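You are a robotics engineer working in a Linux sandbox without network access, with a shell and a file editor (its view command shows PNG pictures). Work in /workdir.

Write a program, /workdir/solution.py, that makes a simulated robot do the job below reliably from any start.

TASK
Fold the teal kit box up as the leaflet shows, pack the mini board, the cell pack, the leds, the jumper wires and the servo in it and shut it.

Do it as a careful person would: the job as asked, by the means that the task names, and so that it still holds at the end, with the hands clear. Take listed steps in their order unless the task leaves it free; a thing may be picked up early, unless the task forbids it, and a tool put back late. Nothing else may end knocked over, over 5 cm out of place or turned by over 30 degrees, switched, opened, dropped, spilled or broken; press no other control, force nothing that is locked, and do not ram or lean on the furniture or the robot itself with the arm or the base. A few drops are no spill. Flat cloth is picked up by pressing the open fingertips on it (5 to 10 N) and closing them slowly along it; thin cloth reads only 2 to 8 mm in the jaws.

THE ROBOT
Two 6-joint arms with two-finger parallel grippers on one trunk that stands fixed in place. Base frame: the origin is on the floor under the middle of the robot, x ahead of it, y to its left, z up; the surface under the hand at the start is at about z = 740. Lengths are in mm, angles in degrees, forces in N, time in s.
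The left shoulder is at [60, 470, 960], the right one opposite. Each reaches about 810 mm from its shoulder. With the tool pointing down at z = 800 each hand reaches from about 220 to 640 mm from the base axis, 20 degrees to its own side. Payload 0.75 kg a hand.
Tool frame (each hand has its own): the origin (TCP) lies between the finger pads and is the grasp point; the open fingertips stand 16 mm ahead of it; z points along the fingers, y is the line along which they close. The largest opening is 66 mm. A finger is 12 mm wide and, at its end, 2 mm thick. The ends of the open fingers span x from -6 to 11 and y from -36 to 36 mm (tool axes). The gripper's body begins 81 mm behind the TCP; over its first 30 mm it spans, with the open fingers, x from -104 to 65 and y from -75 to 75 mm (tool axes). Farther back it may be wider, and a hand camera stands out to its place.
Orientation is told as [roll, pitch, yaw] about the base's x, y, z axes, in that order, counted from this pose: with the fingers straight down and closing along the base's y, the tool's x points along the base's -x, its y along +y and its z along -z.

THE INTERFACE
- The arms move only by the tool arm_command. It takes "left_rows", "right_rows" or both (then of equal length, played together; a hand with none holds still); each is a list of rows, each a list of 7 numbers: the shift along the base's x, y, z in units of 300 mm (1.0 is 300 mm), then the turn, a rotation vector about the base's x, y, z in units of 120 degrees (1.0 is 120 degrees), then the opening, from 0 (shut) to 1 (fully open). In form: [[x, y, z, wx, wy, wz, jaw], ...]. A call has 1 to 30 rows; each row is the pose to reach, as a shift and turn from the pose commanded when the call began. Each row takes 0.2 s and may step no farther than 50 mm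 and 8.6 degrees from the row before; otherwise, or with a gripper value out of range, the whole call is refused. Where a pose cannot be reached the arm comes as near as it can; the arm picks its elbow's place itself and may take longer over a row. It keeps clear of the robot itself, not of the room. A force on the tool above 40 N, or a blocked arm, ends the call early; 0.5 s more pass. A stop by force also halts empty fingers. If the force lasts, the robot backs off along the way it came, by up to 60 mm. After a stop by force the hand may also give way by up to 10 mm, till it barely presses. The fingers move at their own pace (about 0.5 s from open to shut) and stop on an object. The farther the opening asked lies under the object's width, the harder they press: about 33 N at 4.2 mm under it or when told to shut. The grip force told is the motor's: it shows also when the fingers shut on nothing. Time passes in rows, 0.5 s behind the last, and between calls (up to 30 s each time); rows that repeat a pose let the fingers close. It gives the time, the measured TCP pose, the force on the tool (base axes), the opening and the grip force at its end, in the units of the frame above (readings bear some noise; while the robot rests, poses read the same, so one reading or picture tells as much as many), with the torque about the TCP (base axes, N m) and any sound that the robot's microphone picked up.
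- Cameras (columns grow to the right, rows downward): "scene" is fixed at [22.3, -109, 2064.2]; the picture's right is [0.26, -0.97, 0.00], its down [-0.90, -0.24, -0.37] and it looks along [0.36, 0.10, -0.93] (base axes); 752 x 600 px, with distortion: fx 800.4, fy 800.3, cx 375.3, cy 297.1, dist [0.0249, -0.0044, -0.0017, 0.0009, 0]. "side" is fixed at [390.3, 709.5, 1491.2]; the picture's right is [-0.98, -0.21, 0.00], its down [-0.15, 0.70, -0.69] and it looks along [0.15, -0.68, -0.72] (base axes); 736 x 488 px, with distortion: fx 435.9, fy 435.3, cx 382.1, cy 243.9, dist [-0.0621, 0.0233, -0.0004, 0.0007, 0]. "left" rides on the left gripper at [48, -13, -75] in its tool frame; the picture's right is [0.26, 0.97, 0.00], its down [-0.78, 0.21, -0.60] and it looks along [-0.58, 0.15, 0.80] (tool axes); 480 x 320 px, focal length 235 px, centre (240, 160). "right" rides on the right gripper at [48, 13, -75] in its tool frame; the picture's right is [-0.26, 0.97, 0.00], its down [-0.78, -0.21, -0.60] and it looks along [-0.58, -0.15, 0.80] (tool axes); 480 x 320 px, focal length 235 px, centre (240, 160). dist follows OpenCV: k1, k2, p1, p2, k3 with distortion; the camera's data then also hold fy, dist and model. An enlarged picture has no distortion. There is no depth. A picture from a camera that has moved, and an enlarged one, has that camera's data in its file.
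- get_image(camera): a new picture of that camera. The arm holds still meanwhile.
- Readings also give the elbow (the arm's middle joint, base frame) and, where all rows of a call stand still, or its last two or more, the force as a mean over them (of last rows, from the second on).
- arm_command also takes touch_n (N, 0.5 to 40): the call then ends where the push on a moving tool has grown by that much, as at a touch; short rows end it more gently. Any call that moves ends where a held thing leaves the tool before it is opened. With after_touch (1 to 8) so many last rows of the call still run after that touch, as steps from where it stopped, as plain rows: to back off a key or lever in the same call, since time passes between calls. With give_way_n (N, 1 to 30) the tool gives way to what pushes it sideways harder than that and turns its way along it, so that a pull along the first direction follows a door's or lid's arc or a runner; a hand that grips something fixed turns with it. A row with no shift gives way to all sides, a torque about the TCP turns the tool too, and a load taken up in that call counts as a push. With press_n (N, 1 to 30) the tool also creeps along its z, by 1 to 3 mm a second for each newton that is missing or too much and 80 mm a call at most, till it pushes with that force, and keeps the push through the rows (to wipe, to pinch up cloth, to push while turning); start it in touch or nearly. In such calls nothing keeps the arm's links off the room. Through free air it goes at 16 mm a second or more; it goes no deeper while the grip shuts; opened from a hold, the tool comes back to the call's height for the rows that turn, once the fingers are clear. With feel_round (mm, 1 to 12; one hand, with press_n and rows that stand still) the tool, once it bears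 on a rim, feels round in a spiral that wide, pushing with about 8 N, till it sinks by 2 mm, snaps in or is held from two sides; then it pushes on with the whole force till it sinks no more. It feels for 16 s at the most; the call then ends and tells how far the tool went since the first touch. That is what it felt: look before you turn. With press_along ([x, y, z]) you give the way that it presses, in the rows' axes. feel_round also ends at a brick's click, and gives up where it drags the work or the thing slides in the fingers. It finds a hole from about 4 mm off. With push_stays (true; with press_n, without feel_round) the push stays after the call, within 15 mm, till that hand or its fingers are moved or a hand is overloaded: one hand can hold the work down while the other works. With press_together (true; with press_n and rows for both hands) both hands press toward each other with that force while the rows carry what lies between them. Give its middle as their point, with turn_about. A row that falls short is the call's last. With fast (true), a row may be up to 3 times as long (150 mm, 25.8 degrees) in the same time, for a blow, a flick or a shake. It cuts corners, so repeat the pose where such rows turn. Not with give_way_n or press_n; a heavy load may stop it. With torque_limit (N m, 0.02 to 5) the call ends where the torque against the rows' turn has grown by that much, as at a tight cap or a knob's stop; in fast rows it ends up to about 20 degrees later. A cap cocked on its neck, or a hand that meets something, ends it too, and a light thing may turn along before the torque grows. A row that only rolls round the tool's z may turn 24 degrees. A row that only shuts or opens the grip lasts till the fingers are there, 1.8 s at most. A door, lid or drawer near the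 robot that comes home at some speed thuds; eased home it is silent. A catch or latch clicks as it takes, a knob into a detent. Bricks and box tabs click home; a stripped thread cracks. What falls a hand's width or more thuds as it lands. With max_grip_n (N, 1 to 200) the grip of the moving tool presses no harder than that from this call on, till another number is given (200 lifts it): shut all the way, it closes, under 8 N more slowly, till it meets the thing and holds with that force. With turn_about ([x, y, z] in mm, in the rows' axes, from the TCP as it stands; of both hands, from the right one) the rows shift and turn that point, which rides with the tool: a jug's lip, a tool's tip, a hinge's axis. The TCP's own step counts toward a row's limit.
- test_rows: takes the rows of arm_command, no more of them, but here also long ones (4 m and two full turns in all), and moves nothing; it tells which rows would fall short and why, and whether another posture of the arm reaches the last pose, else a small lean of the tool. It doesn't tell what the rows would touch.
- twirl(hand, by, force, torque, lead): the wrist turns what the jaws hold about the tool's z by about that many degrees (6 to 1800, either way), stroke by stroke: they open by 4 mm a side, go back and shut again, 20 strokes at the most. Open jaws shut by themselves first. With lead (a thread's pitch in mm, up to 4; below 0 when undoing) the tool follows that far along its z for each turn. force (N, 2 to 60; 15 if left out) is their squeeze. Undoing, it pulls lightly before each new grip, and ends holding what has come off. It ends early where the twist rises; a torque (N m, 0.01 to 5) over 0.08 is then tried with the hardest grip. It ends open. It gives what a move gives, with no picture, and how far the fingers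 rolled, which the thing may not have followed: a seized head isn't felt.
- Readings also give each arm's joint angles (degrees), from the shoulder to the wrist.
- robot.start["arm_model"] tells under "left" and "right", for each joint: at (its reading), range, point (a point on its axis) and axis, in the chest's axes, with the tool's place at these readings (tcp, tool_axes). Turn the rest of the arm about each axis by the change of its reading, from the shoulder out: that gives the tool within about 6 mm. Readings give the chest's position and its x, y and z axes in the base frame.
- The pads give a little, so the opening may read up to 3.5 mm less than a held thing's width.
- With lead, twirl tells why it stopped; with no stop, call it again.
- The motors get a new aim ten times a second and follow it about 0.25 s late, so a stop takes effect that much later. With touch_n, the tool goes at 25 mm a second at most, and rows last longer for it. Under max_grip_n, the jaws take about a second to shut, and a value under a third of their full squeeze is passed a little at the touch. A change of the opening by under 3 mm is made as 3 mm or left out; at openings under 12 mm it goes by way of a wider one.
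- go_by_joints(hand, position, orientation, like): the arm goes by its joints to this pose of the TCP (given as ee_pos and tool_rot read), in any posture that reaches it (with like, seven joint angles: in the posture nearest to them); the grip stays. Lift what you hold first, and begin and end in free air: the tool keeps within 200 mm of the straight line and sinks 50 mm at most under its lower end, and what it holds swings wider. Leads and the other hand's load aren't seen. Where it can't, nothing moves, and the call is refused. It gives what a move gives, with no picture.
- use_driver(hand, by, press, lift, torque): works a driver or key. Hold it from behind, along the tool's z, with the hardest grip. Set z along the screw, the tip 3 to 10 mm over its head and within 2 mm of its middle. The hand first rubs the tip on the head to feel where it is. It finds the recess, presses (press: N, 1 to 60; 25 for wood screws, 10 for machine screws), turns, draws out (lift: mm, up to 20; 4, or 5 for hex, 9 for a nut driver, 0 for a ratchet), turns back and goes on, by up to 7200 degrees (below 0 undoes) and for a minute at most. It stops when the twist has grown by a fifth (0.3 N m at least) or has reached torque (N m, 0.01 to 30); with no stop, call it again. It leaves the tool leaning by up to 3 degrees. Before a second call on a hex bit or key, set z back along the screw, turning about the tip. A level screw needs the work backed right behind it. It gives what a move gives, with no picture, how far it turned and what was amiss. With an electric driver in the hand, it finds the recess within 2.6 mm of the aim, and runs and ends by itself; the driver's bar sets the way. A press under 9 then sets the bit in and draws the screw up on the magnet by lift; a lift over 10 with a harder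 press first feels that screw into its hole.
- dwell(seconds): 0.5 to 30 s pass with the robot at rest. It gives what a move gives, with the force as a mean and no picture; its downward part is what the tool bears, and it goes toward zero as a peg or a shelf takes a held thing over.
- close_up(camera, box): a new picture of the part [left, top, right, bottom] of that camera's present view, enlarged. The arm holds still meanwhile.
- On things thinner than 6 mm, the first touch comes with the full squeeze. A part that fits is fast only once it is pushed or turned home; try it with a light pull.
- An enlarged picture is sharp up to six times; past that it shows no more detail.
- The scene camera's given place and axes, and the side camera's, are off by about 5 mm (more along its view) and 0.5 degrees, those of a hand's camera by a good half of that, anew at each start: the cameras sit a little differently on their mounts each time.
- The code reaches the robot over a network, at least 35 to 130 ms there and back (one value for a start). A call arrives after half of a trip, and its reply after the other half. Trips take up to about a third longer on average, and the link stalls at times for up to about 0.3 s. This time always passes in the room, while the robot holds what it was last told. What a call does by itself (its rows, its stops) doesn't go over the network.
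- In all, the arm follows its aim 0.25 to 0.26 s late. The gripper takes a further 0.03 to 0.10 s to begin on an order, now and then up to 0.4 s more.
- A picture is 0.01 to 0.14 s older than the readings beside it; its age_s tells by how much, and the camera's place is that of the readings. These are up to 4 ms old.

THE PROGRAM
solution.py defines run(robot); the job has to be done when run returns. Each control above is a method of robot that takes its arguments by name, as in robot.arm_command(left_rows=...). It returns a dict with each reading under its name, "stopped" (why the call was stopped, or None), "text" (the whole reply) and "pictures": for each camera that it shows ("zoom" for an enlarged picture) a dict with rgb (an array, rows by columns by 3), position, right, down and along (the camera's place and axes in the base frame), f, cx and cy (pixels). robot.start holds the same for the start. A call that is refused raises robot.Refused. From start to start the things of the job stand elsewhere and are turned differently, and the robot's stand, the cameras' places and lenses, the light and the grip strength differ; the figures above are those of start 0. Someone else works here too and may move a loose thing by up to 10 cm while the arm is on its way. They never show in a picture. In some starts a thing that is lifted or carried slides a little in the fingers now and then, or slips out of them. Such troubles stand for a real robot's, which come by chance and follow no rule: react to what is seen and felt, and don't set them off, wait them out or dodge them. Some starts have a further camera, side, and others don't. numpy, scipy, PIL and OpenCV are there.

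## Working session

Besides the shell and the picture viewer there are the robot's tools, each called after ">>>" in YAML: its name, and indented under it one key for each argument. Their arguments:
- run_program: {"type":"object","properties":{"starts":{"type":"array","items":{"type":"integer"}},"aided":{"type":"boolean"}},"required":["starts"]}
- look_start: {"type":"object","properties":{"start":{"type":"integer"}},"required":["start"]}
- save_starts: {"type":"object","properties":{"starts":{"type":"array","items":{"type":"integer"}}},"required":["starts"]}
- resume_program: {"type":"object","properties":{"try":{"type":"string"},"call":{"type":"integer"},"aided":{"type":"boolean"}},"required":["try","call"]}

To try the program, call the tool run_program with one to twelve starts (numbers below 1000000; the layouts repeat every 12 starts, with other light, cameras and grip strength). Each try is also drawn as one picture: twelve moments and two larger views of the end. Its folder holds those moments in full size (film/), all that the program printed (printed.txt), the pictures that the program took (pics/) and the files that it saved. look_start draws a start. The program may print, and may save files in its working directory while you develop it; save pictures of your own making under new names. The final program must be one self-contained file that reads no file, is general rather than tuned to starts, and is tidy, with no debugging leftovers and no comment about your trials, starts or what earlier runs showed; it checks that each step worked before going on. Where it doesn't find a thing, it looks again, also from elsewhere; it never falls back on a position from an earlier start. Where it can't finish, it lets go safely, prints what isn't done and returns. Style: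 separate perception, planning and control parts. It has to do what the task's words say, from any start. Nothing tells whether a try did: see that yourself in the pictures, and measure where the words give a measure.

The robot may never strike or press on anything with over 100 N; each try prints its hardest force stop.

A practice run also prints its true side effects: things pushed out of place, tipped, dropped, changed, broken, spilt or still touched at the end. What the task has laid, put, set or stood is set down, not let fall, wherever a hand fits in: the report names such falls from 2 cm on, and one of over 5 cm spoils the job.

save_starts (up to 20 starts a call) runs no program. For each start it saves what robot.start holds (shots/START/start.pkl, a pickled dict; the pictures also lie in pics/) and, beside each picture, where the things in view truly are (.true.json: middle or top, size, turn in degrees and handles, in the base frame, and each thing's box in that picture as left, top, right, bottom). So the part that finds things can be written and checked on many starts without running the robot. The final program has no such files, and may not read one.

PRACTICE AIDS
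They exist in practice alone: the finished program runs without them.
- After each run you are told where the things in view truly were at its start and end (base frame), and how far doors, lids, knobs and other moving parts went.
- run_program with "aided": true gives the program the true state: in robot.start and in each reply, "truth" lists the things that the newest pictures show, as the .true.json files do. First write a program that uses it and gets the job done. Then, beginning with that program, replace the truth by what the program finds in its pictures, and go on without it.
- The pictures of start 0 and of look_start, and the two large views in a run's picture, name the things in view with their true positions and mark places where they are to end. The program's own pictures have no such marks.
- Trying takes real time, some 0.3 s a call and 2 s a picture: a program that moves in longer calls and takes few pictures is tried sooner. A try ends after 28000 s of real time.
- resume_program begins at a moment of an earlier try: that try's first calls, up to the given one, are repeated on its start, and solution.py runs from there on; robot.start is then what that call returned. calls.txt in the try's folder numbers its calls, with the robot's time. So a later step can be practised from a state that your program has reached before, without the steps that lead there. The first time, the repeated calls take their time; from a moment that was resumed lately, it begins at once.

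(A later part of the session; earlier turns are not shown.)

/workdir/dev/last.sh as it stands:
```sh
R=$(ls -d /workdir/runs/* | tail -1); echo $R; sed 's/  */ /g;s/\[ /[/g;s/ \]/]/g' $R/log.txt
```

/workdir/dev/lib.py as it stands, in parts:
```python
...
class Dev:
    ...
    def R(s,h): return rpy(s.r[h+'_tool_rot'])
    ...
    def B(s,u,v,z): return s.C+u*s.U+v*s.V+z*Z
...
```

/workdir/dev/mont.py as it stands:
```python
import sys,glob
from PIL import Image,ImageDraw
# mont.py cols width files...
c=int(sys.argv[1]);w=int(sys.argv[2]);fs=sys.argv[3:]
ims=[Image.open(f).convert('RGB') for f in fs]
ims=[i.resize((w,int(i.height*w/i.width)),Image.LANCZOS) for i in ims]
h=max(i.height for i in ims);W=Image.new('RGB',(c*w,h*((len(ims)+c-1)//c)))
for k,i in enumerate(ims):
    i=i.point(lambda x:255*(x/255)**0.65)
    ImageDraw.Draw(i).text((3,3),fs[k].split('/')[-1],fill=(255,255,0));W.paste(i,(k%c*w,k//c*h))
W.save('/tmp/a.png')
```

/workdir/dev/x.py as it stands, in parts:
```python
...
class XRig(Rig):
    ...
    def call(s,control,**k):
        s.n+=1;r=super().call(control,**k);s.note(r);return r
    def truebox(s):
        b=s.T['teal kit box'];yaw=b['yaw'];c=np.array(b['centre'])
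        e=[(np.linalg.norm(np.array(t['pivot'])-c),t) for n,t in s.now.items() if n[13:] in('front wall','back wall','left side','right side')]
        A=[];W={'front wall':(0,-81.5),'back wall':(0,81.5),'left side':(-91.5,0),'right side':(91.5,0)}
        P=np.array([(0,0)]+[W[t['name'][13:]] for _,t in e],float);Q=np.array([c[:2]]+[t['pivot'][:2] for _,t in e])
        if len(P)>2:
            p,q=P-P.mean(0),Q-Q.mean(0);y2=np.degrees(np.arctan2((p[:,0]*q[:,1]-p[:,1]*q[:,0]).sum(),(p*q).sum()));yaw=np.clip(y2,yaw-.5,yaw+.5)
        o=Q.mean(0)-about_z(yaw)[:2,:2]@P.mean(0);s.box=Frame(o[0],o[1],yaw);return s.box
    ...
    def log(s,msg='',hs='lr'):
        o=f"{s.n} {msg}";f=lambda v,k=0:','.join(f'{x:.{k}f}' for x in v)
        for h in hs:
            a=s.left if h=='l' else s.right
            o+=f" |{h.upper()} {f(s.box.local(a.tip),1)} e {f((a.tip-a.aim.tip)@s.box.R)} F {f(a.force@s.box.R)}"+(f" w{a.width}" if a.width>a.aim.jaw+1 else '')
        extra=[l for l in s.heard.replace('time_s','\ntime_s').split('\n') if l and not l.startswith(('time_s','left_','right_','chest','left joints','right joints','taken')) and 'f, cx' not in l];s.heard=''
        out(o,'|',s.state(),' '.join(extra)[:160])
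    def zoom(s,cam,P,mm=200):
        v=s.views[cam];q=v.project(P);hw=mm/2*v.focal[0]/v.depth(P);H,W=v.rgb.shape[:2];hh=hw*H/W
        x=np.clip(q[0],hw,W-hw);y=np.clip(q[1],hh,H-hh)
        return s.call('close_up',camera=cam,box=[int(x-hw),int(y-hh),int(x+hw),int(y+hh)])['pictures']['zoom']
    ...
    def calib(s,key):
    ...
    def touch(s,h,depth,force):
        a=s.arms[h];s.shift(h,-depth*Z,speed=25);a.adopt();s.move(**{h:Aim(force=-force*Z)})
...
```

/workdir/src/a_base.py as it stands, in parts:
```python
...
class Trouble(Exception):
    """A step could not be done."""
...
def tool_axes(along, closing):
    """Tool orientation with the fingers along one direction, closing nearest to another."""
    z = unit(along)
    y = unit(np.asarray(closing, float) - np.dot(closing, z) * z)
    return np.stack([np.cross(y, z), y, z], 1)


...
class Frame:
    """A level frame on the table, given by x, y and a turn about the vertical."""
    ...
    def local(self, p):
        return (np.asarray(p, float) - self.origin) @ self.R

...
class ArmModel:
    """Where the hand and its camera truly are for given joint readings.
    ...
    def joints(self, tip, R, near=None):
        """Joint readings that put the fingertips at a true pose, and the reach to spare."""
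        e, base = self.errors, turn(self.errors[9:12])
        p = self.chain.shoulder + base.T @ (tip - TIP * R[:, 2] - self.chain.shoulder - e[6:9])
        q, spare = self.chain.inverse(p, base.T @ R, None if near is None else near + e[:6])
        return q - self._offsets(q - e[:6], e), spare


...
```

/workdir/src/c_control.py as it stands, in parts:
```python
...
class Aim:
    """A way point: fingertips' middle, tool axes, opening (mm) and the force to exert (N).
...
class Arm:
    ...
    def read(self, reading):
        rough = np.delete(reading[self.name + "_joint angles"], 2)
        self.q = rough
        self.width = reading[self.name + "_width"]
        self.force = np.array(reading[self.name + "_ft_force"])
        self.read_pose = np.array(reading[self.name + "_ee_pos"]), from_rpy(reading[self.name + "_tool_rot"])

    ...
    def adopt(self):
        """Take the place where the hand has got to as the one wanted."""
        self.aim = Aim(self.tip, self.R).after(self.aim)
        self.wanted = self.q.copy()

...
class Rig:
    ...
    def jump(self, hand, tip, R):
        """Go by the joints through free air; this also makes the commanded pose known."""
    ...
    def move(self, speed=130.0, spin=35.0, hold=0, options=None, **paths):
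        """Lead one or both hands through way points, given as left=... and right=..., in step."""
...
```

>>> run_program:
  starts: [6]
  aided: true

```text
start 6: the program ran to its end; ended at 52 s after 38 calls; force stops 0; side effects: kit box is still touched; picture: runs/014_start6/film.png
truly, at the start (base frame, mm): teal kit box middle [460.0, 51.0, 741.0], turned -7.0 degrees; mini board middle [296.0, -380.0, 748.0], turned -113.0 degrees; teal kit box inside top [460.0, 53.0, 743.0], turned -7.0 degrees; cell pack middle [621.0, -249.0, 748.0], turned -58.0 degrees; leds middle [452.0, -369.0, 748.0], turned 60.0 degrees; jumper wires middle [614.0, -359.0, 748.0], turned -109.0 degrees; servo middle [320.0, -274.0, 749.0], turned 125.0 degrees; teal kit box left side middle [340.0, 65.0, 741.0], turned to 0.0 degrees (shut 90.0, open 0.0); teal kit box left front ear middle [328.0, -42.0, 741.0], turned to -0.0 degrees (shut 90.0, open 0.0); teal kit box left back ear middle [353.0, 172.0, 741.0], turned to 0.0 degrees (shut 90.0, open 0.0); teal kit box front wall middle [447.0, -59.0, 741.0], turned to -0.0 degrees (shut 90.0, open 0.0); teal kit box wall top middle [443.0, -91.0, 741.0], turned to -0.0 degrees (shut 90.0, open 0.0); teal kit box inner wall middle [440.0, -123.0, 741.0], turned to -0.0 degrees (shut 90.0, open 0.0); teal kit box back wall middle [473.0, 161.0, 741.0], turned to -0.0 degrees (shut 90.0, open 0.0); teal kit box left lid wing middle [377.0, 282.0, 741.0], turned to 0.0 degrees (shut 90.0, open 0.0); teal kit box right side middle [580.0, 37.0, 741.0], turned to -0.0 degrees (shut 90.0, open 0.0)
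truly, at the end (base frame, mm): teal kit box middle [467.0, 49.0, 741.0], turned -6.0 degrees; mini board middle [296.0, -380.0, 748.0], turned -113.0 degrees; teal kit box inside top [467.0, 51.0, 743.0], turned -6.0 degrees; cell pack middle [621.0, -249.0, 748.0], turned -58.0 degrees; leds middle [452.0, -369.0, 748.0], turned 60.0 degrees; jumper wires middle [614.0, -359.0, 748.0], turned -109.0 degrees; servo middle [320.0, -274.0, 749.0], turned 125.0 degrees; teal kit box back wall middle [478.0, 160.0, 741.0], turned to 0.1 degrees (shut 90.0, open 0.0); teal kit box inner wall middle [450.0, -125.0, 742.0], turned to 0.1 degrees (shut 90.0, open 0.0); teal kit box wall top middle [453.0, -93.0, 742.0], turned to -0.1 degrees (shut 90.0, open 0.0); teal kit box left side middle [347.0, 62.0, 742.0], turned to 0.1 degrees (shut 90.0, open 0.0); teal kit box right side middle [587.0, 37.0, 742.0], turned to 0.1 degrees (shut 90.0, open 0.0); teal kit box left back ear middle [358.0, 169.0, 742.0], turned to 0.1 degrees (shut 90.0, open 0.0); teal kit box right back ear middle [598.0, 145.0, 742.0], turned to 0.1 degrees (shut 90.0, open 0.0); teal kit box front wall middle [456.0, -61.0, 742.0], turned to -0.0 degrees (shut 90.0, open 0.0); teal kit box lid middle [489.0, 265.0, 742.0], turned to -0.1 degrees (shut 90.0, open 0.0)
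truly, parts that move: teal kit box left side turns from 90 (shut) to 0 (open) degrees: 0 at the start, 0 to 0.1 on the way, 0.1 at the end; teal kit box left front ear turns from 90 (shut) to 0 (open) degrees: -0 at the start, -0 to -0 on the way, -0 at the end; teal kit box left back ear turns from 90 (shut) to 0 (open) degrees: 0 at the start, 0 to 0.1 on the way, 0.1 at the end; teal kit box front wall turns from 90 (shut) to 0 (open) degrees: -0 at the start, -0 to 4.1 on the way, -0 at the end; teal kit box wall top turns from 90 (shut) to 0 (open) degrees: -0 at the start, -0.1 to 11.1 on the way, -0.1 at the end; teal kit box inner wall turns from 90 (shut) to 0 (open) degrees: -0 at the start, -0 to 11.2 on the way, 0.1 at the end; teal kit box back wall turns from 90 (shut) to 0 (open) degrees: -0 at the start, -0 to 0.1 on the way, 0.1 at the end; teal kit box left lid wing turns from 90 (shut) to 0 (open) degrees: 0 at the start, 0 to 0 on the way, 0 at the end
```

```bash
cd /workdir; sh dev/last.sh
```

```text
/workdir/runs/014_start6
5 hold |L 4.7,25.4,7.3 e -0,0,-1 F -4,4,19 | box 5,-4,1 y0 t0 
6 t58 o=[0. 17.5 28.] |R -0.1,-188.6,34.6 e -0,-0,-1 F -3,-4,3 | box 0,-0,1 y-0 t0 
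8 touch |R 0.4,-187.9,27.1 e 0,0,-0 F -5,-5,6 | box 0,-0,1 y-0 t0 
9 push |R 0.3,-182.7,28.2 e -0,1,1 F -5,-11,5 | box 0,-0,1 y-0 t0 
10 up |R -0.6,-182.5,29.9 e -1,0,-2 F 3,-4,-5 | box 0,-0,1 y-0 t0 FW=0.5 
11 up |R -0.3,-182.4,33.0 e -1,-0,-3 F 3,-4,-5 | box 0,-0,1 y-0 t0 FW=1.1 IW=0.9 WT=1.0 
12 up |R -0.2,-182.6,37.1 e -0,-1,-3 F 4,-5,-5 | box 0,-0,1 y-0 t0 FW=2.0 IW=2.1 WT=2.3 
13 up |R -0.1,-182.0,41.4 e -0,-1,-3 F 5,-5,-4 | box 0,-0,1 y-0 t0 FW=2.4 IW=3.7 WT=3.9 
14 up |R 0.2,-181.1,45.0 e -0,-1,-3 F 3,-5,-4 | box 0,-0,1 y-0 t0 FW=2.8 IW=4.9 WT=5.1 
15 up |R 0.4,-179.5,50.5 e 0,-1,-2 F 1,-7,-3 | box 0,-0,1 y-0 t0 FW=4.1 IW=6.0 WT=6.2 
16 free |R 1.4,-198.9,50.8 e 1,-1,-1 F 4,3,-4 | box 0,-0,1 y-0 t0 
19 touch |R 2.7,-192.2,27.5 e 0,0,-0 F -7,-3,5 | box 0,-0,1 y-0 t0 
20 in |R 1.0,-183.1,28.1 e -1,2,0 F -4,-4,4 | box 0,-0,1 y-0 t0 
21 in |R 6.1,-182.7,27.2 e 4,-4,-1 F -6,-10,6 | box 0,-0,1 y-0 t0 
22 in |R 12.1,-181.3,28.1 e 10,-10,0 F -6,-14,10 | box 1,1,1 y0 t0 
23 in |R 16.9,-179.6,27.2 e 15,-15,-1 F -7,-16,9 | box 3,3,1 y0 t0 
25 up |R 17.4,-178.8,34.9 e 17,-21,-8 F 5,-9,-4 | box 3,3,1 y0 t0 FW=0.7 IW=2.1 WT=2.1 
26 down |R 17.4,-179.9,29.2 e 17,-17,-1 F 1,-8,7 | box 3,3,1 y0 t0 
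27 up |R 17.6,-174.1,54.7 e 18,-21,-3 F 1,-10,-2 | box 3,3,1 y0 t0 FW=1.5 IW=11 WT=11 
28 down |R 15.9,-179.0,29.9 e 16,-17,-0 F -2,-8,7 | box 3,4,1 y0 t0 
29 up |R -0.0,-150.2,71.4 e -0,-1,-2 F -1,-2,-4 | box 3,4,1 y0 t0 
30 down |R -0.6,-162.2,30.6 e -1,0,1 F -2,-1,5 | box 3,4,1 y0 t0 
31 up |R 0.7,-148.1,71.9 e 1,-1,-1 F -1,-1,-4 | box 3,4,1 y0 t0 
32 up |R 1.1,-133.3,87.0 e 1,-1,-1 F -1,-2,-3 | box 3,4,1 y0 t0 
33 up |R 1.7,-113.0,99.7 e 2,-0,2 F -3,-3,1 | box 3,4,1 y0 t0 
34 up |R 0.3,-92.7,98.0 e 0,-0,0 F -5,-5,2 | box 3,4,1 y0 t0 
37 free |R 0.7,-211.9,77.7 e 1,1,-0 F 5,3,-3 | box 3,4,1 y0 t0 
38 wait |R -0.2,-213.2,77.8 e -0,-1,-0 F 3,2,-3 | box 3,3,1 y0 t0 
```

```bash
cd /workdir
cat > solution.py <<'EOF'
import sys; sys.path.insert(0,'/workdir/dev')
from x import *
@experiment
def run(d):
    d.calib(6); B=d.truebox(); L,Rr=d.left,d.right
    RL=tool_axes(B.dir(-.2,-.7,-1),B.dir(1,0,0))
    d.move(left=[Aim(B.at(-30,40,100),RL,0),Aim(B.at(-30,40,15))])
    d.touch('left',20,12); d.log('hold','l'); B=d.truebox()
    t=55;az=45
    h=B.dir(cos(az),sin(az),0)
    up=h*cos(t)+Z*sin(t); RR=tool_axes(h*sin(t)-Z*cos(t),up); o=up*33
    for top in (25,45,70):
        d.move(right=[Aim(B.at(-165,-30,70)+o,RR,66,0),Aim(B.at(-159,-30,8)+o)]); d.log(f't{t} o={B.R.T@o}','r')
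        d.touch('right',10,0); d.log('touch','r')
        d.move(right=Aim(Rr.aim.tip+B.dir(5,0,0),force=B.dir(7,0,0)),speed=25); d.log('push','r'); Rr.adopt()
        p=Rr.tip
        for a in range(5,top+1,5):
            ft=min(a,20)*.13
            d.move(right=Aim(p+B.dir(58-58*cos(a),0,58*sin(a)),force=B.dir(7*cos(a)+ft*sin(a),0,-7*sin(a)+ft*cos(a))),speed=30); d.log(f'arc{a}','r')
        d.zoom('scene',B.at(-100,0,30),300)
        d.move(right=Aim(Rr.aim.tip+B.dir(-10,0,5),force=0),speed=30); d.log('free','r')
        d.move(right=Aim(Rr.aim.tip+B.dir(-40,0,10))); d.log('free','r'); B=d.truebox()
        if d.T['teal kit box left side']['now']>4: break
    d.call('dwell',seconds=10); d.log('wait','r')
EOF
python3 dev/dry.py 6; grep -A9 ERR /tmp/dry/log.txt; grep flip /tmp/dry/log.txt
```

```text
dry ok
ERR 30,8)+o)]); d.log(f't{t} o={B.R.T@o}','r')
    ~~~~~~^^^^^^^^^^^^^^^^^^^^^^^^^^^^^^^^^^^^^^^^^^^^^^^^^^^^^^^^^^^^^^^^^^
  File "/workdir/src/c_control.py", line 131, in move
    rows = self._within_limits({h: self.arms[h].rows(fine[h]) for h in paths})
                                   ~~~~~~~~~~~~~~~~~^^^^^^^^^
  File "/workdir/src/c_control.py", line 82, in rows
    raise Trouble(f"the {self.name} hand cannot reach {np.round(aim.tip)}")
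x.Trouble: the right hand cannot reach [311. -20. 861.]
```

>>> run_program:
  starts: [6]
  aided: true

```text
start 6: the program ran to its end; ended at 10 s after 5 calls; force stops 0; side effects: kit box is still touched; picture: runs/015_start6/film.png
truly, at the start (base frame, mm): teal kit box middle [460.0, 51.0, 741.0], turned -7.0 degrees; mini board middle [296.0, -380.0, 748.0], turned -113.0 degrees; teal kit box inside top [460.0, 53.0, 743.0], turned -7.0 degrees; cell pack middle [621.0, -249.0, 748.0], turned -58.0 degrees; leds middle [452.0, -369.0, 748.0], turned 60.0 degrees; jumper wires middle [614.0, -359.0, 748.0], turned -109.0 degrees; servo middle [320.0, -274.0, 749.0], turned 125.0 degrees; teal kit box left side middle [340.0, 65.0, 741.0], turned to 0.0 degrees (shut 90.0, open 0.0); teal kit box left front ear middle [328.0, -42.0, 741.0], turned to -0.0 degrees (shut 90.0, open 0.0); teal kit box left back ear middle [353.0, 172.0, 741.0], turned to 0.0 degrees (shut 90.0, open 0.0); teal kit box front wall middle [447.0, -59.0, 741.0], turned to -0.0 degrees (shut 90.0, open 0.0); teal kit box wall top middle [443.0, -91.0, 741.0], turned to -0.0 degrees (shut 90.0, open 0.0); teal kit box inner wall middle [440.0, -123.0, 741.0], turned to -0.0 degrees (shut 90.0, open 0.0); teal kit box back wall middle [473.0, 161.0, 741.0], turned to -0.0 degrees (shut 90.0, open 0.0); teal kit box left lid wing middle [377.0, 282.0, 741.0], turned to 0.0 degrees (shut 90.0, open 0.0); teal kit box right side middle [580.0, 37.0, 741.0], turned to -0.0 degrees (shut 90.0, open 0.0)
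truly, at the end (base frame, mm): teal kit box middle [463.0, 47.0, 741.0], turned -7.0 degrees; mini board middle [296.0, -380.0, 748.0], turned -113.0 degrees; teal kit box inside top [463.0, 49.0, 743.0], turned -7.0 degrees; cell pack middle [621.0, -249.0, 748.0], turned -58.0 degrees; leds middle [452.0, -369.0, 748.0], turned 60.0 degrees; jumper wires middle [614.0, -359.0, 748.0], turned -109.0 degrees; servo middle [320.0, -274.0, 749.0], turned 125.0 degrees; teal kit box back wall middle [476.0, 157.0, 741.0], turned to 0.1 degrees (shut 90.0, open 0.0); teal kit box left side middle [343.0, 61.0, 742.0], turned to 0.1 degrees (shut 90.0, open 0.0); teal kit box left back ear middle [356.0, 168.0, 742.0], turned to 0.1 degrees (shut 90.0, open 0.0); teal kit box right side middle [583.0, 33.0, 742.0], turned to 0.0 degrees (shut 90.0, open 0.0); teal kit box right back ear middle [595.0, 140.0, 742.0], turned to 0.1 degrees (shut 90.0, open 0.0); teal kit box front wall middle [451.0, -63.0, 742.0], turned to 0.2 degrees (shut 90.0, open 0.0); teal kit box lid middle [488.0, 262.0, 742.0], turned to -0.1 degrees (shut 90.0, open 0.0); teal kit box left front ear middle [331.0, -46.0, 742.0], turned to -0.0 degrees (shut 90.0, open 0.0); teal kit box left lid wing middle [379.0, 278.0, 742.0], turned to 0.0 degrees (shut 90.0, open 0.0)
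truly, parts that move: teal kit box left side turns from 90 (shut) to 0 (open) degrees: 0 at the start, 0 to 0.1 on the way, 0.1 at the end; teal kit box left front ear turns from 90 (shut) to 0 (open) degrees: -0 at the start, -0 to -0 on the way, -0 at the end; teal kit box left back ear turns from 90 (shut) to 0 (open) degrees: 0 at the start, 0 to 0.1 on the way, 0.1 at the end; teal kit box front wall turns from 90 (shut) to 0 (open) degrees: -0 at the start, -0 to 0.2 on the way, 0.2 at the end; teal kit box wall top turns from 90 (shut) to 0 (open) degrees: -0 at the start, -0 to -0 on the way, -0 at the end; teal kit box inner wall turns from 90 (shut) to 0 (open) degrees: -0 at the start, -0 to -0 on the way, -0 at the end; teal kit box back wall turns from 90 (shut) to 0 (open) degrees: -0 at the start, -0 to 0.1 on the way, 0.1 at the end; teal kit box left lid wing turns from 90 (shut) to 0 (open) degrees: 0 at the start, 0 to 0 on the way, 0 at the end
```

```bash
cd /workdir; sh dev/last.sh
```

```text
/workdir/runs/015_start6
5 hold |L -27.0,35.8,7.8 e -0,-0,-0 F -3,4,20 | box 3,-4,1 y0 t0 
ERR 30,8)+o)]); d.log(f't{t} o={B.R.T@o}','r')
 ~~~~~~^^^^^^^^^^^^^^^^^^^^^^^^^^^^^^^^^^^^^^^^^^^^^^^^^^^^^^^^^^^^^^^^^^
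 File "/workdir/src/c_control.py", line 131, in move
 rows = self._within_limits({h: self.arms[h].rows(fine[h]) for h in paths})
 ~~~~~~~~~~~~~~~~~^^^^^^^^^
 File "/workdir/src/c_control.py", line 82, in rows
 raise Trouble(f"the {self.name} hand cannot reach {np.round(aim.tip)}")
x.Trouble: the right hand cannot reach [314. -25. 861.]
```

```bash
cd /workdir; cat > /tmp/q.py <<'EOF'
import sys; sys.path.insert(0,'/workdir/dev')
from x import *
B=Frame(460,51,-7)
m=ArmModel('right')
for t in(40,55):
  for az in (0,20,45,70):
    h=B.dir(cos(az),sin(az),0); up=h*cos(t)+Z*sin(t)
    for s in(1,-1):
        RR=tool_axes(h*sin(t)-Z*cos(t),s*up)
        print(t,az,s,*m.joints(B.at(-155,-30,0)+up*33,RR))
EOF
python3 /tmp/q.py
```

```text
40 0 1 [  76.1   55.7   64.9  -45.8   62.8 -163.8] 65.12491389335753
40 0 -1 [ 76.1  55.7  64.9 -45.8  62.8  16.2] 65.12491389335753
40 20 1 [  74.8   49.    79.   -53.7   44.7 -171. ] 102.65125369346151
40 20 -1 [ 74.8  49.   79.  -53.7  44.7   9. ] 102.65125369346151
40 45 1 [ 70.8  43.7  90.4 -63.4  22.9 177.8] 138.71817607332878
40 45 -1 [ 70.8  43.7  90.4 -63.4  22.9  -2.2] 138.71817607332878
40 70 1 [ 65.   41.7  94.7 -19.4   3.8 110.8] 153.4005826483612
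40 70 -1 [ 65.   41.7  94.7 -19.4   3.8 -69.2] 153.4005826483612
55 0 1 [  80.8   59.5   65.   -60.9   69.5 -151.6] 65.25261851968514
55 0 -1 [ 80.8  59.5  65.  -60.9  69.5  28.4] 65.25261851968514
55 20 1 [  79.4   50.8   84.1  -76.9   50.4 -147.3] 118.26528094829695
55 20 -1 [ 79.4  50.8  84.1 -76.9  50.4  32.7] 118.26528094829695
55 45 1 [  74.1   44.2   99.6 -112.1   31.4 -131.9] 171.0564566866471
55 45 -1 [  74.1   44.2   99.6 -112.1   31.4   48.1] 171.0564566866471
55 70 1 [  65.2   41.9  105.5 -175.3   22.4  -93.1] 193.22451643489336
55 70 -1 [  65.2   41.9  105.5 -175.3   22.4   86.9] 193.22451643489336
```

```bash
cd /workdir; sed -i 's/t=55;az=45/t=55;az=30/; s/RR=tool_axes(h\*sin(t)-Z\*cos(t),up)/RR=tool_axes(h*sin(t)-Z*cos(t),-up)/' solution.py
sed -i 's/^    for top in/    d.jump("right",B.at(-165,-30,120)+o,RR)\n    for top in/' solution.py
python3 dev/dry.py 6; grep -A9 ERR /tmp/dry/log.txt
```

```text
dry ok
```

>>> run_program:
  starts: [6]
  aided: true

```text
start 6: the program ran to its end; ended at 64 s after 56 calls; force stops 0; side effects: kit box is still touched; picture: runs/016_start6/film.png
truly, at the start (base frame, mm): teal kit box middle [460.0, 51.0, 741.0], turned -7.0 degrees; mini board middle [296.0, -380.0, 748.0], turned -113.0 degrees; teal kit box inside top [460.0, 53.0, 743.0], turned -7.0 degrees; cell pack middle [621.0, -249.0, 748.0], turned -58.0 degrees; leds middle [452.0, -369.0, 748.0], turned 60.0 degrees; jumper wires middle [614.0, -359.0, 748.0], turned -109.0 degrees; servo middle [320.0, -274.0, 749.0], turned 125.0 degrees; teal kit box left side middle [340.0, 65.0, 741.0], turned to 0.0 degrees (shut 90.0, open 0.0); teal kit box left front ear middle [328.0, -42.0, 741.0], turned to -0.0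 degrees (shut 90.0, open 0.0); teal kit box left back ear middle [353.0, 172.0, 741.0], turned to 0.0 degrees (shut 90.0, open 0.0); teal kit box front wall middle [447.0, -59.0, 741.0], turned to -0.0 degrees (shut 90.0, open 0.0); teal kit box wall top middle [443.0, -91.0, 741.0], turned to -0.0 degrees (shut 90.0, open 0.0); teal kit box inner wall middle [440.0, -123.0, 741.0], turned to -0.0 degrees (shut 90.0, open 0.0); teal kit box back wall middle [473.0, 161.0, 741.0], turned to -0.0 degrees (shut 90.0, open 0.0); teal kit box left lid wing middle [377.0, 282.0, 741.0], turned to 0.0 degrees (shut 90.0, open 0.0); teal kit box right side middle [580.0, 37.0, 741.0], turned to -0.0 degrees (shut 90.0, open 0.0)
truly, at the end (base frame, mm): teal kit box middle [463.0, 47.0, 741.0], turned -7.0 degrees; mini board middle [296.0, -380.0, 748.0], turned -113.0 degrees; teal kit box inside top [464.0, 48.0, 743.0], turned -7.0 degrees; cell pack middle [621.0, -249.0, 748.0], turned -58.0 degrees; leds middle [452.0, -369.0, 748.0], turned 60.0 degrees; jumper wires middle [614.0, -359.0, 748.0], turned -109.0 degrees; servo middle [320.0, -274.0, 749.0], turned 125.0 degrees; teal kit box back wall middle [476.0, 157.0, 741.0], turned to 0.1 degrees (shut 90.0, open 0.0); teal kit box left side middle [343.0, 60.0, 742.0], turned to 0.1 degrees (shut 90.0, open 0.0); teal kit box left back ear middle [356.0, 167.0, 742.0], turned to 0.1 degrees (shut 90.0, open 0.0); teal kit box left front ear middle [331.0, -47.0, 742.0], turned to -0.0 degrees (shut 90.0, open 0.0); teal kit box right side middle [583.0, 33.0, 742.0], turned to 0.1 degrees (shut 90.0, open 0.0); teal kit box right back ear middle [595.0, 140.0, 742.0], turned to 0.1 degrees (shut 90.0, open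 0.0); teal kit box front wall middle [451.0, -63.0, 742.0], turned to 0.1 degrees (shut 90.0, open 0.0); teal kit box lid middle [488.0, 261.0, 742.0], turned to -0.1 degrees (shut 90.0, open 0.0); teal kit box left lid wing middle [380.0, 277.0, 742.0], turned to 0.0 degrees (shut 90.0, open 0.0)
truly, parts that move: teal kit box left side turns from 90 (shut) to 0 (open) degrees: 0 at the start, 0 to 0.1 on the way, 0.1 at the end; teal kit box left front ear turns from 90 (shut) to 0 (open) degrees: -0 at the start, -0 to -0 on the way, -0 at the end; teal kit box left back ear turns from 90 (shut) to 0 (open) degrees: 0 at the start, 0 to 0.1 on the way, 0.1 at the end; teal kit box front wall turns from 90 (shut) to 0 (open) degrees: -0 at the start, -0 to 0.2 on the way, 0.1 at the end; teal kit box wall top turns from 90 (shut) to 0 (open) degrees: -0 at the start, -0 to -0 on the way, -0 at the end; teal kit box inner wall turns from 90 (shut) to 0 (open) degrees: -0 at the start, -0 to -0 on the way, -0 at the end; teal kit box back wall turns from 90 (shut) to 0 (open) degrees: -0 at the start, -0 to 0.1 on the way, 0.1 at the end; teal kit box left lid wing turns from 90 (shut) to 0 (open) degrees: 0 at the start, 0 to 0 on the way, 0 at the end
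```

```bash
cd /workdir; sh dev/last.sh
```

```text
/workdir/runs/016_start6
5 hold |L -27.0,36.0,7.6 e -0,0,-1 F -2,3,20 | box 3,-4,1 y0 t0 
7 t55 o=[16.4 9.5 27.] |R -141.6,-20.2,37.8 e 1,0,3 F -1,-6,5 | box 0,0,1 y-0 t0 
9 touch |R -137.5,-14.6,33.5 e 1,2,-0 F -1,-6,4 | box 0,0,1 y-0 t0 
10 push |R -107.6,-24.5,34.0 e 25,-8,0 F -0,-1,1 | box 0,0,1 y-0 t0 
11 arc5 |R -80.9,-36.7,41.2 e 26,-12,2 F 1,6,-4 | box 0,0,1 y-0 t0 
12 arc10 |R -81.0,-36.8,44.6 e 26,-12,1 F 1,6,-4 | box 0,0,1 y-0 t0 
13 arc15 |R -80.9,-35.8,49.7 e 25,-11,1 F 1,6,-4 | box 0,0,1 y-0 t0 
14 arc20 |R -80.2,-35.7,54.9 e 24,-11,1 F 1,6,-4 | box 0,0,1 y-0 t0 
15 arc25 |R -78.0,-36.6,57.5 e 24,-12,-1 F 1,6,-5 | box 0,0,1 y-0 t0 
17 free |R -114.2,-24.9,60.0 e -2,-0,-4 F 2,5,-4 | box 0,0,1 y-0 t0 
18 free |R -151.3,-25.5,70.6 e 1,-1,-3 F 3,6,-4 | box 0,0,1 y-0 t0 
19 t55 o=[16.4 9.5 27.] |R -141.6,-17.8,37.4 e 1,3,2 F -0,-6,6 | box 0,0,1 y-0 t0 
21 touch |R -139.0,-13.9,33.8 e 0,1,-1 F -1,-7,3 | box 0,0,1 y-0 t0 
22 push |R -107.8,-23.9,34.8 e 26,-9,1 F -2,-6,2 | box 0,0,1 y-0 t0 
23 arc5 |R -81.8,-34.6,40.8 e 26,-11,1 F 2,6,-5 | box 0,0,1 y-0 t0 
24 arc10 |R -80.8,-34.4,45.7 e 26,-10,1 F 1,5,-5 | box 0,0,1 y-0 t0 
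25 arc15 |R -80.9,-33.2,51.4 e 25,-9,2 F 1,6,-4 | box 0,0,1 y-0 t0 
26 arc20 |R -79.3,-33.7,55.0 e 25,-10,0 F 0,7,-4 | box 0,0,1 y-0 t0 
27 arc25 |R -77.9,-34.8,58.9 e 24,-11,-0 F 1,6,-4 | box 0,0,1 y-0 t0 
28 arc30 |R -75.2,-37.4,60.2 e 25,-13,-4 F -0,3,-3 | box 0,0,1 y-0 t0 
29 arc35 |R -73.5,-38.3,63.9 e 24,-14,-4 F -1,1,-4 | box 0,0,1 y-0 t0 
30 arc40 |R -71.2,-38.3,66.6 e 23,-14,-5 F -1,-1,-4 | box 0,0,1 y-0 t0 
31 arc45 |R -69.6,-37.9,67.9 e 21,-14,-8 F -1,-1,-4 | box 0,0,1 y-0 t0 
33 free |R -102.5,-24.0,77.6 e -2,-0,-3 F 2,6,-4 | box 0,0,1 y-0 t0 
34 free |R -143.2,-24.1,89.2 e -2,-0,-2 F 1,6,-4 | box 0,0,1 y-0 t0 
35 t55 o=[16.4 9.5 27.] |R -142.1,-19.4,37.6 e 0,1,3 F -1,-5,5 | box -0,0,1 y-0 t0 
37 touch |R -139.5,-16.0,34.2 e 0,1,0 F -1,-4,3 | box -0,0,1 y-0 t0 
38 push |R -110.1,-25.3,35.5 e 25,-8,2 F -1,-5,3 | box -0,0,1 y-0 t0 
39 arc5 |R -84.4,-36.9,39.8 e 26,-12,-1 F 2,4,-5 | box -0,0,1 y-0 t0 
40 arc10 |R -84.3,-35.8,45.7 e 25,-11,0 F 1,6,-4 | box -0,0,1 y-0 t0 
41 arc15 |R -84.3,-35.7,50.1 e 24,-10,-0 F 2,6,-5 | box -0,0,1 y-0 t0 
42 arc20 |R -81.7,-35.8,55.9 e 25,-11,1 F 1,7,-5 | box -0,0,1 y-0 t0 
43 arc25 |R -81.1,-36.1,57.8 e 24,-11,-2 F 1,6,-5 | box -0,0,1 y-0 t0 
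44 arc30 |R -78.8,-36.3,61.8 e 24,-11,-3 F 1,6,-4 | box -0,0,1 y-0 t0 
45 arc35 |R -76.4,-37.1,65.6 e 23,-12,-3 F 1,3,-4 | box -0,0,1 y-0 t0 
46 arc40 |R -74.1,-38.1,67.0 e 22,-13,-6 F -1,-0,-3 | box -0,0,1 y-0 t0 
47 arc45 |R -71.6,-37.9,70.0 e 22,-13,-7 F -1,2,-4 | box -0,0,1 y-0 t0 
48 arc50 |R -69.4,-38.6,70.6 e 20,-13,-9 F -2,-1,-4 | box -0,0,1 y-0 t0 
49 arc55 |R -66.3,-38.8,72.6 e 19,-14,-10 F -1,-1,-3 | box -0,0,1 y-0 t0 
50 arc60 |R -63.6,-38.8,73.6 e 18,-14,-12 F -1,-1,-3 | box -0,0,1 y-0 t0 
51 arc65 |R -61.3,-39.4,74.5 e 15,-14,-14 F -1,-1,-4 | box -0,0,1 y-0 t0 
52 arc70 |R -58.0,-39.5,75.3 e 14,-14,-15 F -1,-1,-4 | box -0,0,1 y-0 t0 
54 free |R -82.6,-25.7,92.4 e -1,-0,-3 F 2,7,-3 | box -0,0,1 y-0 t0 
55 free |R -123.5,-24.4,101.6 e -2,1,-3 F 1,7,-4 | box -0,0,1 y-0 t0 
56 wait |R -124.0,-26.8,101.6 e -2,-1,-3 F 1,5,-3 | box -0,0,1 y-0 t0 
```

```bash
cd /workdir; sed -n 5,12p runs/016_start6/calls.txt | cut -c1-300; ls runs/016_start6/film runs/016_start6/pics; python3 dev/mont.py 2 700 $(ls runs/016_start6/film/* | sed -n 3,4p) $(ls runs/016_start6/pics/*zoom.png | head -1)
```

```text
5 10.1 s arm_command
6 12.3 s go_by_joints
7 13.9 s arm_command
8 14.9 s arm_command
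9 15.7 s arm_command
10 16.6 s arm_command
11 17.4 s arm_command
12 18.2 s arm_command
runs/016_start6/film:
00_0s.png
01_8s.png
02_14s.png
03_19s.png
04_24s.png
05_29s.png
06_35s.png
07_40s.png
08_46s.png
09_51s.png
10_64s.png
11_64s.png

runs/016_start6/pics:
000_left.json
000_left.png
000_right.json
000_right.png
000_scene.json
000_scene.png
000_side.json
000_side.png
019_zoom.json
019_zoom.png
037_zoom.json
037_zoom.png
062_zoom.json
062_zoom.png
```

View /tmp/a.png

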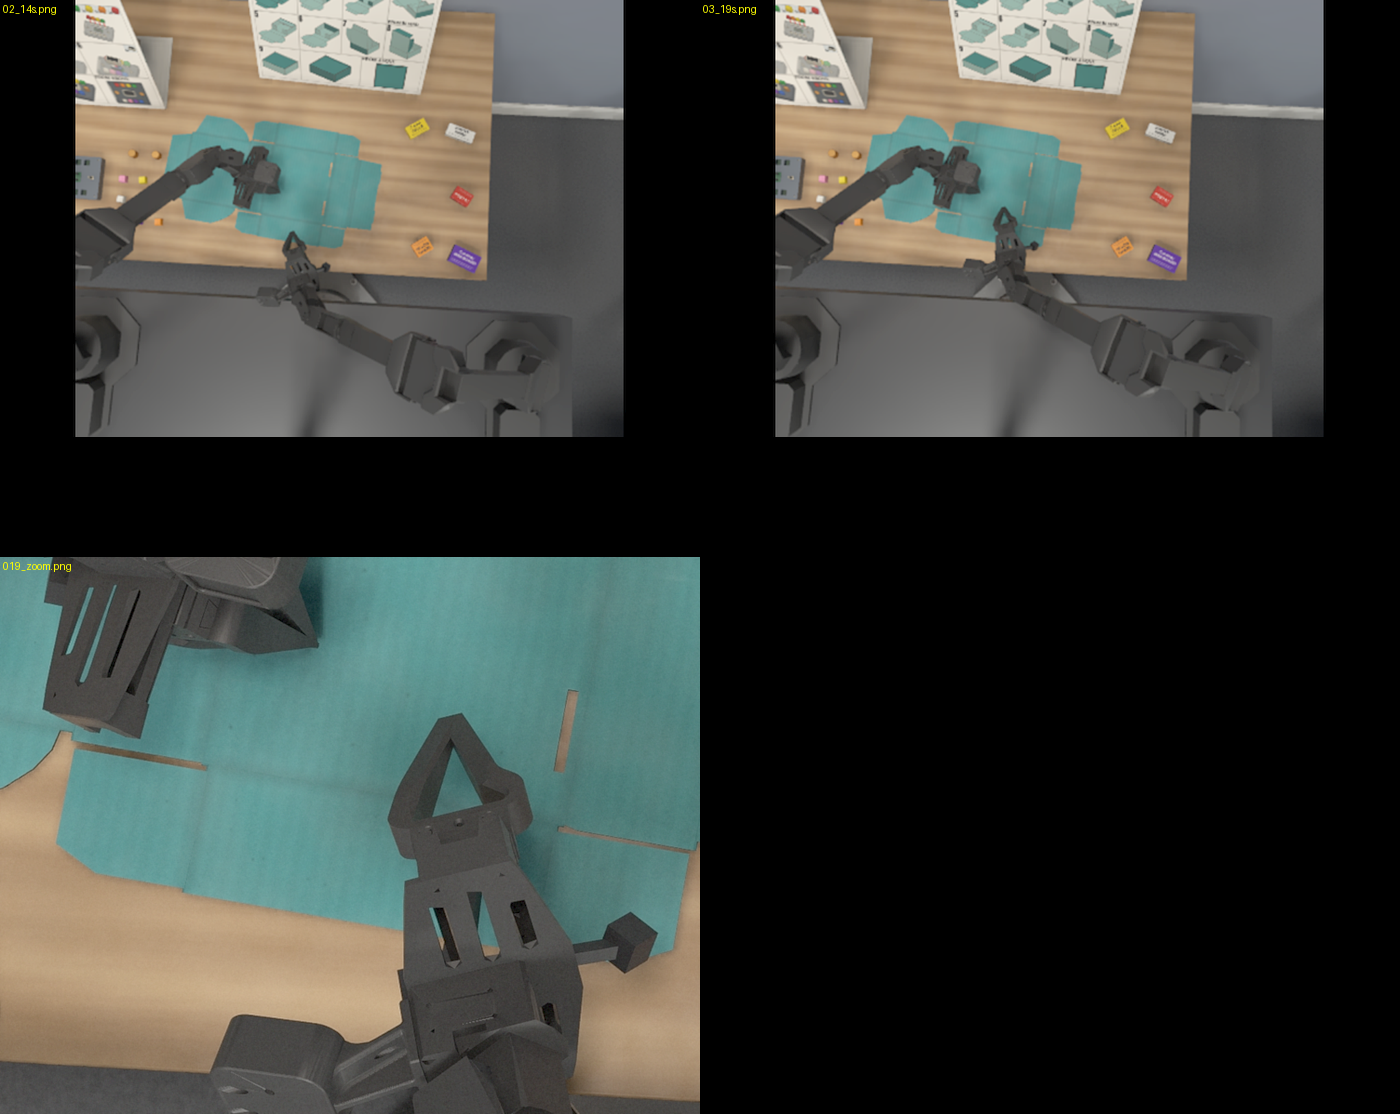

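```bash
cd /workdir
sed -i 's/t=55;az=30/t=55;az=40/; s/RR=tool_axes(h\*sin(t)-Z\*cos(t),-up)/RR=tool_axes(h*sin(t)-Z*cos(t),up)/' solution.py
sed -i "s/^        p=Rr.tip/        p=Rr.tip\n        if B.local(p-o)[0]>-145: return/; s/d.touch('right',10,0)/d.touch('right',12,0)/" solution.py
python3 dev/dry.py 6; grep -A9 ERR /tmp/dry/log.txt
```

```text
dry ok
```

>>> run_program:
  starts: [6]
  aided: true

```text
start 6: the program ran to its end; ended at 24 s after 18 calls; force stops 0; side effects: kit box is still touched; picture: runs/017_start6/film.png
truly, at the start (base frame, mm): teal kit box middle [460.0, 51.0, 741.0], turned -7.0 degrees; mini board middle [296.0, -380.0, 748.0], turned -113.0 degrees; teal kit box inside top [460.0, 53.0, 743.0], turned -7.0 degrees; cell pack middle [621.0, -249.0, 748.0], turned -58.0 degrees; leds middle [452.0, -369.0, 748.0], turned 60.0 degrees; jumper wires middle [614.0, -359.0, 748.0], turned -109.0 degrees; servo middle [320.0, -274.0, 749.0], turned 125.0 degrees; teal kit box left side middle [340.0, 65.0, 741.0], turned to 0.0 degrees (shut 90.0, open 0.0); teal kit box left front ear middle [328.0, -42.0, 741.0], turned to -0.0 degrees (shut 90.0, open 0.0); teal kit box left back ear middle [353.0, 172.0, 741.0], turned to 0.0 degrees (shut 90.0, open 0.0); teal kit box front wall middle [447.0, -59.0, 741.0], turned to -0.0 degrees (shut 90.0, open 0.0); teal kit box wall top middle [443.0, -91.0, 741.0], turned to -0.0 degrees (shut 90.0, open 0.0); teal kit box inner wall middle [440.0, -123.0, 741.0], turned to -0.0 degrees (shut 90.0, open 0.0); teal kit box back wall middle [473.0, 161.0, 741.0], turned to -0.0 degrees (shut 90.0, open 0.0); teal kit box left lid wing middle [377.0, 282.0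, 741.0], turned to 0.0 degrees (shut 90.0, open 0.0); teal kit box right side middle [580.0, 37.0, 741.0], turned to -0.0 degrees (shut 90.0, open 0.0)
truly, at the end (base frame, mm): teal kit box middle [464.0, 46.0, 741.0], turned -6.0 degrees; mini board middle [296.0, -380.0, 748.0], turned -113.0 degrees; teal kit box inside top [464.0, 48.0, 743.0], turned -6.0 degrees; cell pack middle [621.0, -249.0, 748.0], turned -58.0 degrees; leds middle [452.0, -369.0, 748.0], turned 60.0 degrees; jumper wires middle [614.0, -359.0, 748.0], turned -109.0 degrees; servo middle [320.0, -274.0, 749.0], turned 125.0 degrees; teal kit box back wall middle [476.0, 156.0, 741.0], turned to 0.1 degrees (shut 90.0, open 0.0); teal kit box left side middle [344.0, 59.0, 742.0], turned to 1.1 degrees (shut 90.0, open 0.0); teal kit box left back ear middle [356.0, 166.0, 742.0], turned to 0.1 degrees (shut 90.0, open 0.0); teal kit box left front ear middle [333.0, -48.0, 742.0], turned to -0.0 degrees (shut 90.0, open 0.0); teal kit box right side middle [584.0, 33.0, 742.0], turned to 0.1 degrees (shut 90.0, open 0.0); teal kit box right back ear middle [596.0, 140.0, 742.0], turned to 0.1 degrees (shut 90.0, open 0.0); teal kit box front wall middle [452.0, -64.0, 742.0], turned to 0.2 degrees (shut 90.0, open 0.0); teal kit box lid middle [488.0, 261.0, 742.0], turned to -0.1 degrees (shut 90.0, open 0.0); teal kit box left lid wing middle [379.0, 276.0, 742.0], turned to 0.0 degrees (shut 90.0, open 0.0)
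truly, parts that move: teal kit box left side turns from 90 (shut) to 0 (open) degrees: 0 at the start, 0 to 1.1 on the way, 1.1 at the end; teal kit box left front ear turns from 90 (shut) to 0 (open) degrees: -0 at the start, -0 to -0 on the way, -0 at the end; teal kit box left back ear turns from 90 (shut) to 0 (open) degrees: 0 at the start, 0 to 0.1 on the way, 0.1 at the end; teal kit box front wall turns from 90 (shut) to 0 (open) degrees: -0 at the start, -0 to 0.2 on the way, 0.2 at the end; teal kit box wall top turns from 90 (shut) to 0 (open) degrees: -0 at the start, -0 to -0 on the way, -0 at the end; teal kit box inner wall turns from 90 (shut) to 0 (open) degrees: -0 at the start, -0 to -0 on the way, -0 at the end; teal kit box back wall turns from 90 (shut) to 0 (open) degrees: -0 at the start, -0 to 0.1 on the way, 0.1 at the end; teal kit box left lid wing turns from 90 (shut) to 0 (open) degrees: 0 at the start, 0 to 0 on the way, 0 at the end
```

```bash
cd /workdir; sh dev/last.sh
```

```text
/workdir/runs/017_start6
5 hold |L -26.4,36.3,7.3 e 1,-0,-0 F -4,3,19 | box 5,-4,1 y1 t0 
7 t55 o=[14.5 12.2 27.] |R -145.6,-18.3,35.2 e -1,-0,0 F -1,-5,3 | box 0,0,1 y0 t0 
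9 touch |R -143.5,-13.7,28.2 e 1,1,0 F -1,-6,3 | box 0,0,1 y0 t0 
10 push |R -134.7,-14.5,28.8 e 4,1,1 F -5,-1,1 | box 0,0,1 y0 t0 
11 arc5 |R -122.9,-19.0,34.3 e 12,-4,0 F 0,5,-4 | box 0,0,1 y0 t0 LS=1.1 
12 arc10 |R -106.5,-25.5,41.0 e 27,-11,2 F 1,6,-4 | box 0,0,1 y0 t0 LS=1.1 
13 arc15 |R -106.9,-24.8,45.9 e 26,-10,2 F 0,5,-5 | box 0,0,1 y0 t0 LS=1.1 
14 arc20 |R -106.1,-24.1,50.8 e 25,-10,2 F 1,5,-5 | box 0,0,1 y0 t0 LS=1.1 
15 arc25 |R -103.2,-25.3,53.9 e 26,-11,1 F -0,6,-4 | box 0,0,1 y0 t0 LS=1.1 
17 free |R -139.9,-13.3,57.8 e -1,1,-1 F 0,5,-5 | box 0,0,1 y0 t0 LS=1.1 
ERR ('free','r'); B=d.truebox()
 ~~~~~~^^^^^^^^^^^^^^^^^^^^^^^^^^^^^^^^^^^^^^^
 File "/workdir/src/c_control.py", line 135, in move
 self._send({h: r[first:first + 30] for h, r in rows.items()}, options or {})
 ~~~~~~~~~~^^^^^^^^^^^^^^^^^^^^^^^^^^^^^^^^^^^^^^^^^^^^^^^^^^^^^^^^^^^^^^^^^^
 File "/workdir/src/c_control.py", line 162, in _send
 raise Trouble(reply["stopped"] or reply["text"].split("\n")[-1])
x.Trouble: chest axes: [[1.0, 0.0, 0.0003], [0.0, 1.0, 0.0], [-0.0003, 0.0, 1.0]]
```

```bash
cd /workdir; python3 - <<'EOF'
s=open('src/c_control.py').read()
s=s.replace('''raise Trouble(reply["stopped"] or reply["text"].split("\\n")[-1])''','''raise Trouble(reply["stopped"] or "out of reach")''')
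open('src/c_control.py','w').write(s)
EOF
cat > solution.py <<'EOF'
import sys; sys.path.insert(0,'/workdir/dev')
from x import *
def flick(d,name,E,inw,RR,jaw,N,tops,r=58):
    B=d.truebox();Rr=d.right;inw=B.dir(inw)
    o=RR[:,1]*np.sign(RR[:,1]@(inw+Z))*jaw/2+Z*abs(RR[2,0])*5
    d.move(right=[Aim(B.at(E)-inw*12+Z*60+o,RR,jaw,0),Aim(B.at(E)-inw*8+Z*7+o)])
    d.touch('right',14,0); d.log(f'{name} touch f={B.local(Rr.tip-o)}','r')
    d.move(right=Aim(Rr.aim.tip+inw*5,force=inw*N-Z),speed=25); d.log(f'push f={B.local(Rr.tip-o)}','r'); Rr.adopt()
    p=Rr.tip;a0=0
    if (p-o-B.at(E))@inw<6:
      for top in tops:
        path=[]
        for a in np.linspace(a0,top,int((top-a0)/7)+1)[1:]:
            ft=min(a,20)*.13
            path.append(Aim(p+inw*r*(1-cos(a))+Z*r*sin(a),force=inw*(N*cos(a)+ft*sin(a))+Z*(-N*sin(a)+ft*cos(a))))
        d.move(right=path,speed=100); d.log(f'arc{top}','r');a0=top
    d.move(right=[Aim(Rr.aim.tip+Z*4,force=0),Aim(Rr.aim.tip-inw*25+Z*15)]); d.log('free','r')
@experiment
def run(d):
    d.calib(6); B=d.truebox(); L,Rr=d.left,d.right
    RL=tool_axes(B.dir(0,-.7,-1),B.dir(1,0,0))
    d.move(left=[Aim(B.at(20,40,100),RL,0),Aim(B.at(20,40,15))])
    d.touch('left',20,12); d.log('hold','l'); B=d.truebox()
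    for name,fw,sd,jaw,N in[('a',15,0,40,5),('b',30,0,40,5),('c',35,0,0,5),('d',15,25,40,5),('e',15,0,40,9),('f',0,0,50,5)]:
        RR=tool_axes(B.dir(np.tan(np.radians(fw)),np.tan(np.radians(sd)),-1),B.dir(-1,0,0))
        flick(d,name,(-149.5,-40,0),(1,0,0),RR,jaw,N,[14])
    t=50;az=70
    h=B.dir(cos(az),sin(az),0); up=h*cos(t)+Z*sin(t); RR=tool_axes(h*sin(t)-Z*cos(t),-up)
    d.jump('right',B.at(115,-150,130),RR)
    flick(d,'ear',(115,-137.5,0),(0,1,0),RR,66,3,[14,28,42,56])
    d.call('dwell',seconds=10); d.log('wait','r')
EOF
python3 dev/dry.py 6; grep -A9 ERR /tmp/dry/log.txt
```

```text
dry ok
ERR R,jaw,0),Aim(B.at(E)-inw*8+Z*7+o)])
    ~~~~~~^^^^^^^^^^^^^^^^^^^^^^^^^^^^^^^^^^^^^^^^^^^^^^^^^^^^^^^^^^^^^^^^^^^^^^
  File "/workdir/src/c_control.py", line 131, in move
    rows = self._within_limits({h: self.arms[h].rows(fine[h]) for h in paths})
                                   ~~~~~~~~~~~~~~~~~^^^^^^^^^
  File "/workdir/src/c_control.py", line 82, in rows
    raise Trouble(f"the {self.name} hand cannot reach {np.round(aim.tip)}")
x.Trouble: the right hand cannot reach [ 559. -103.  839.]
```

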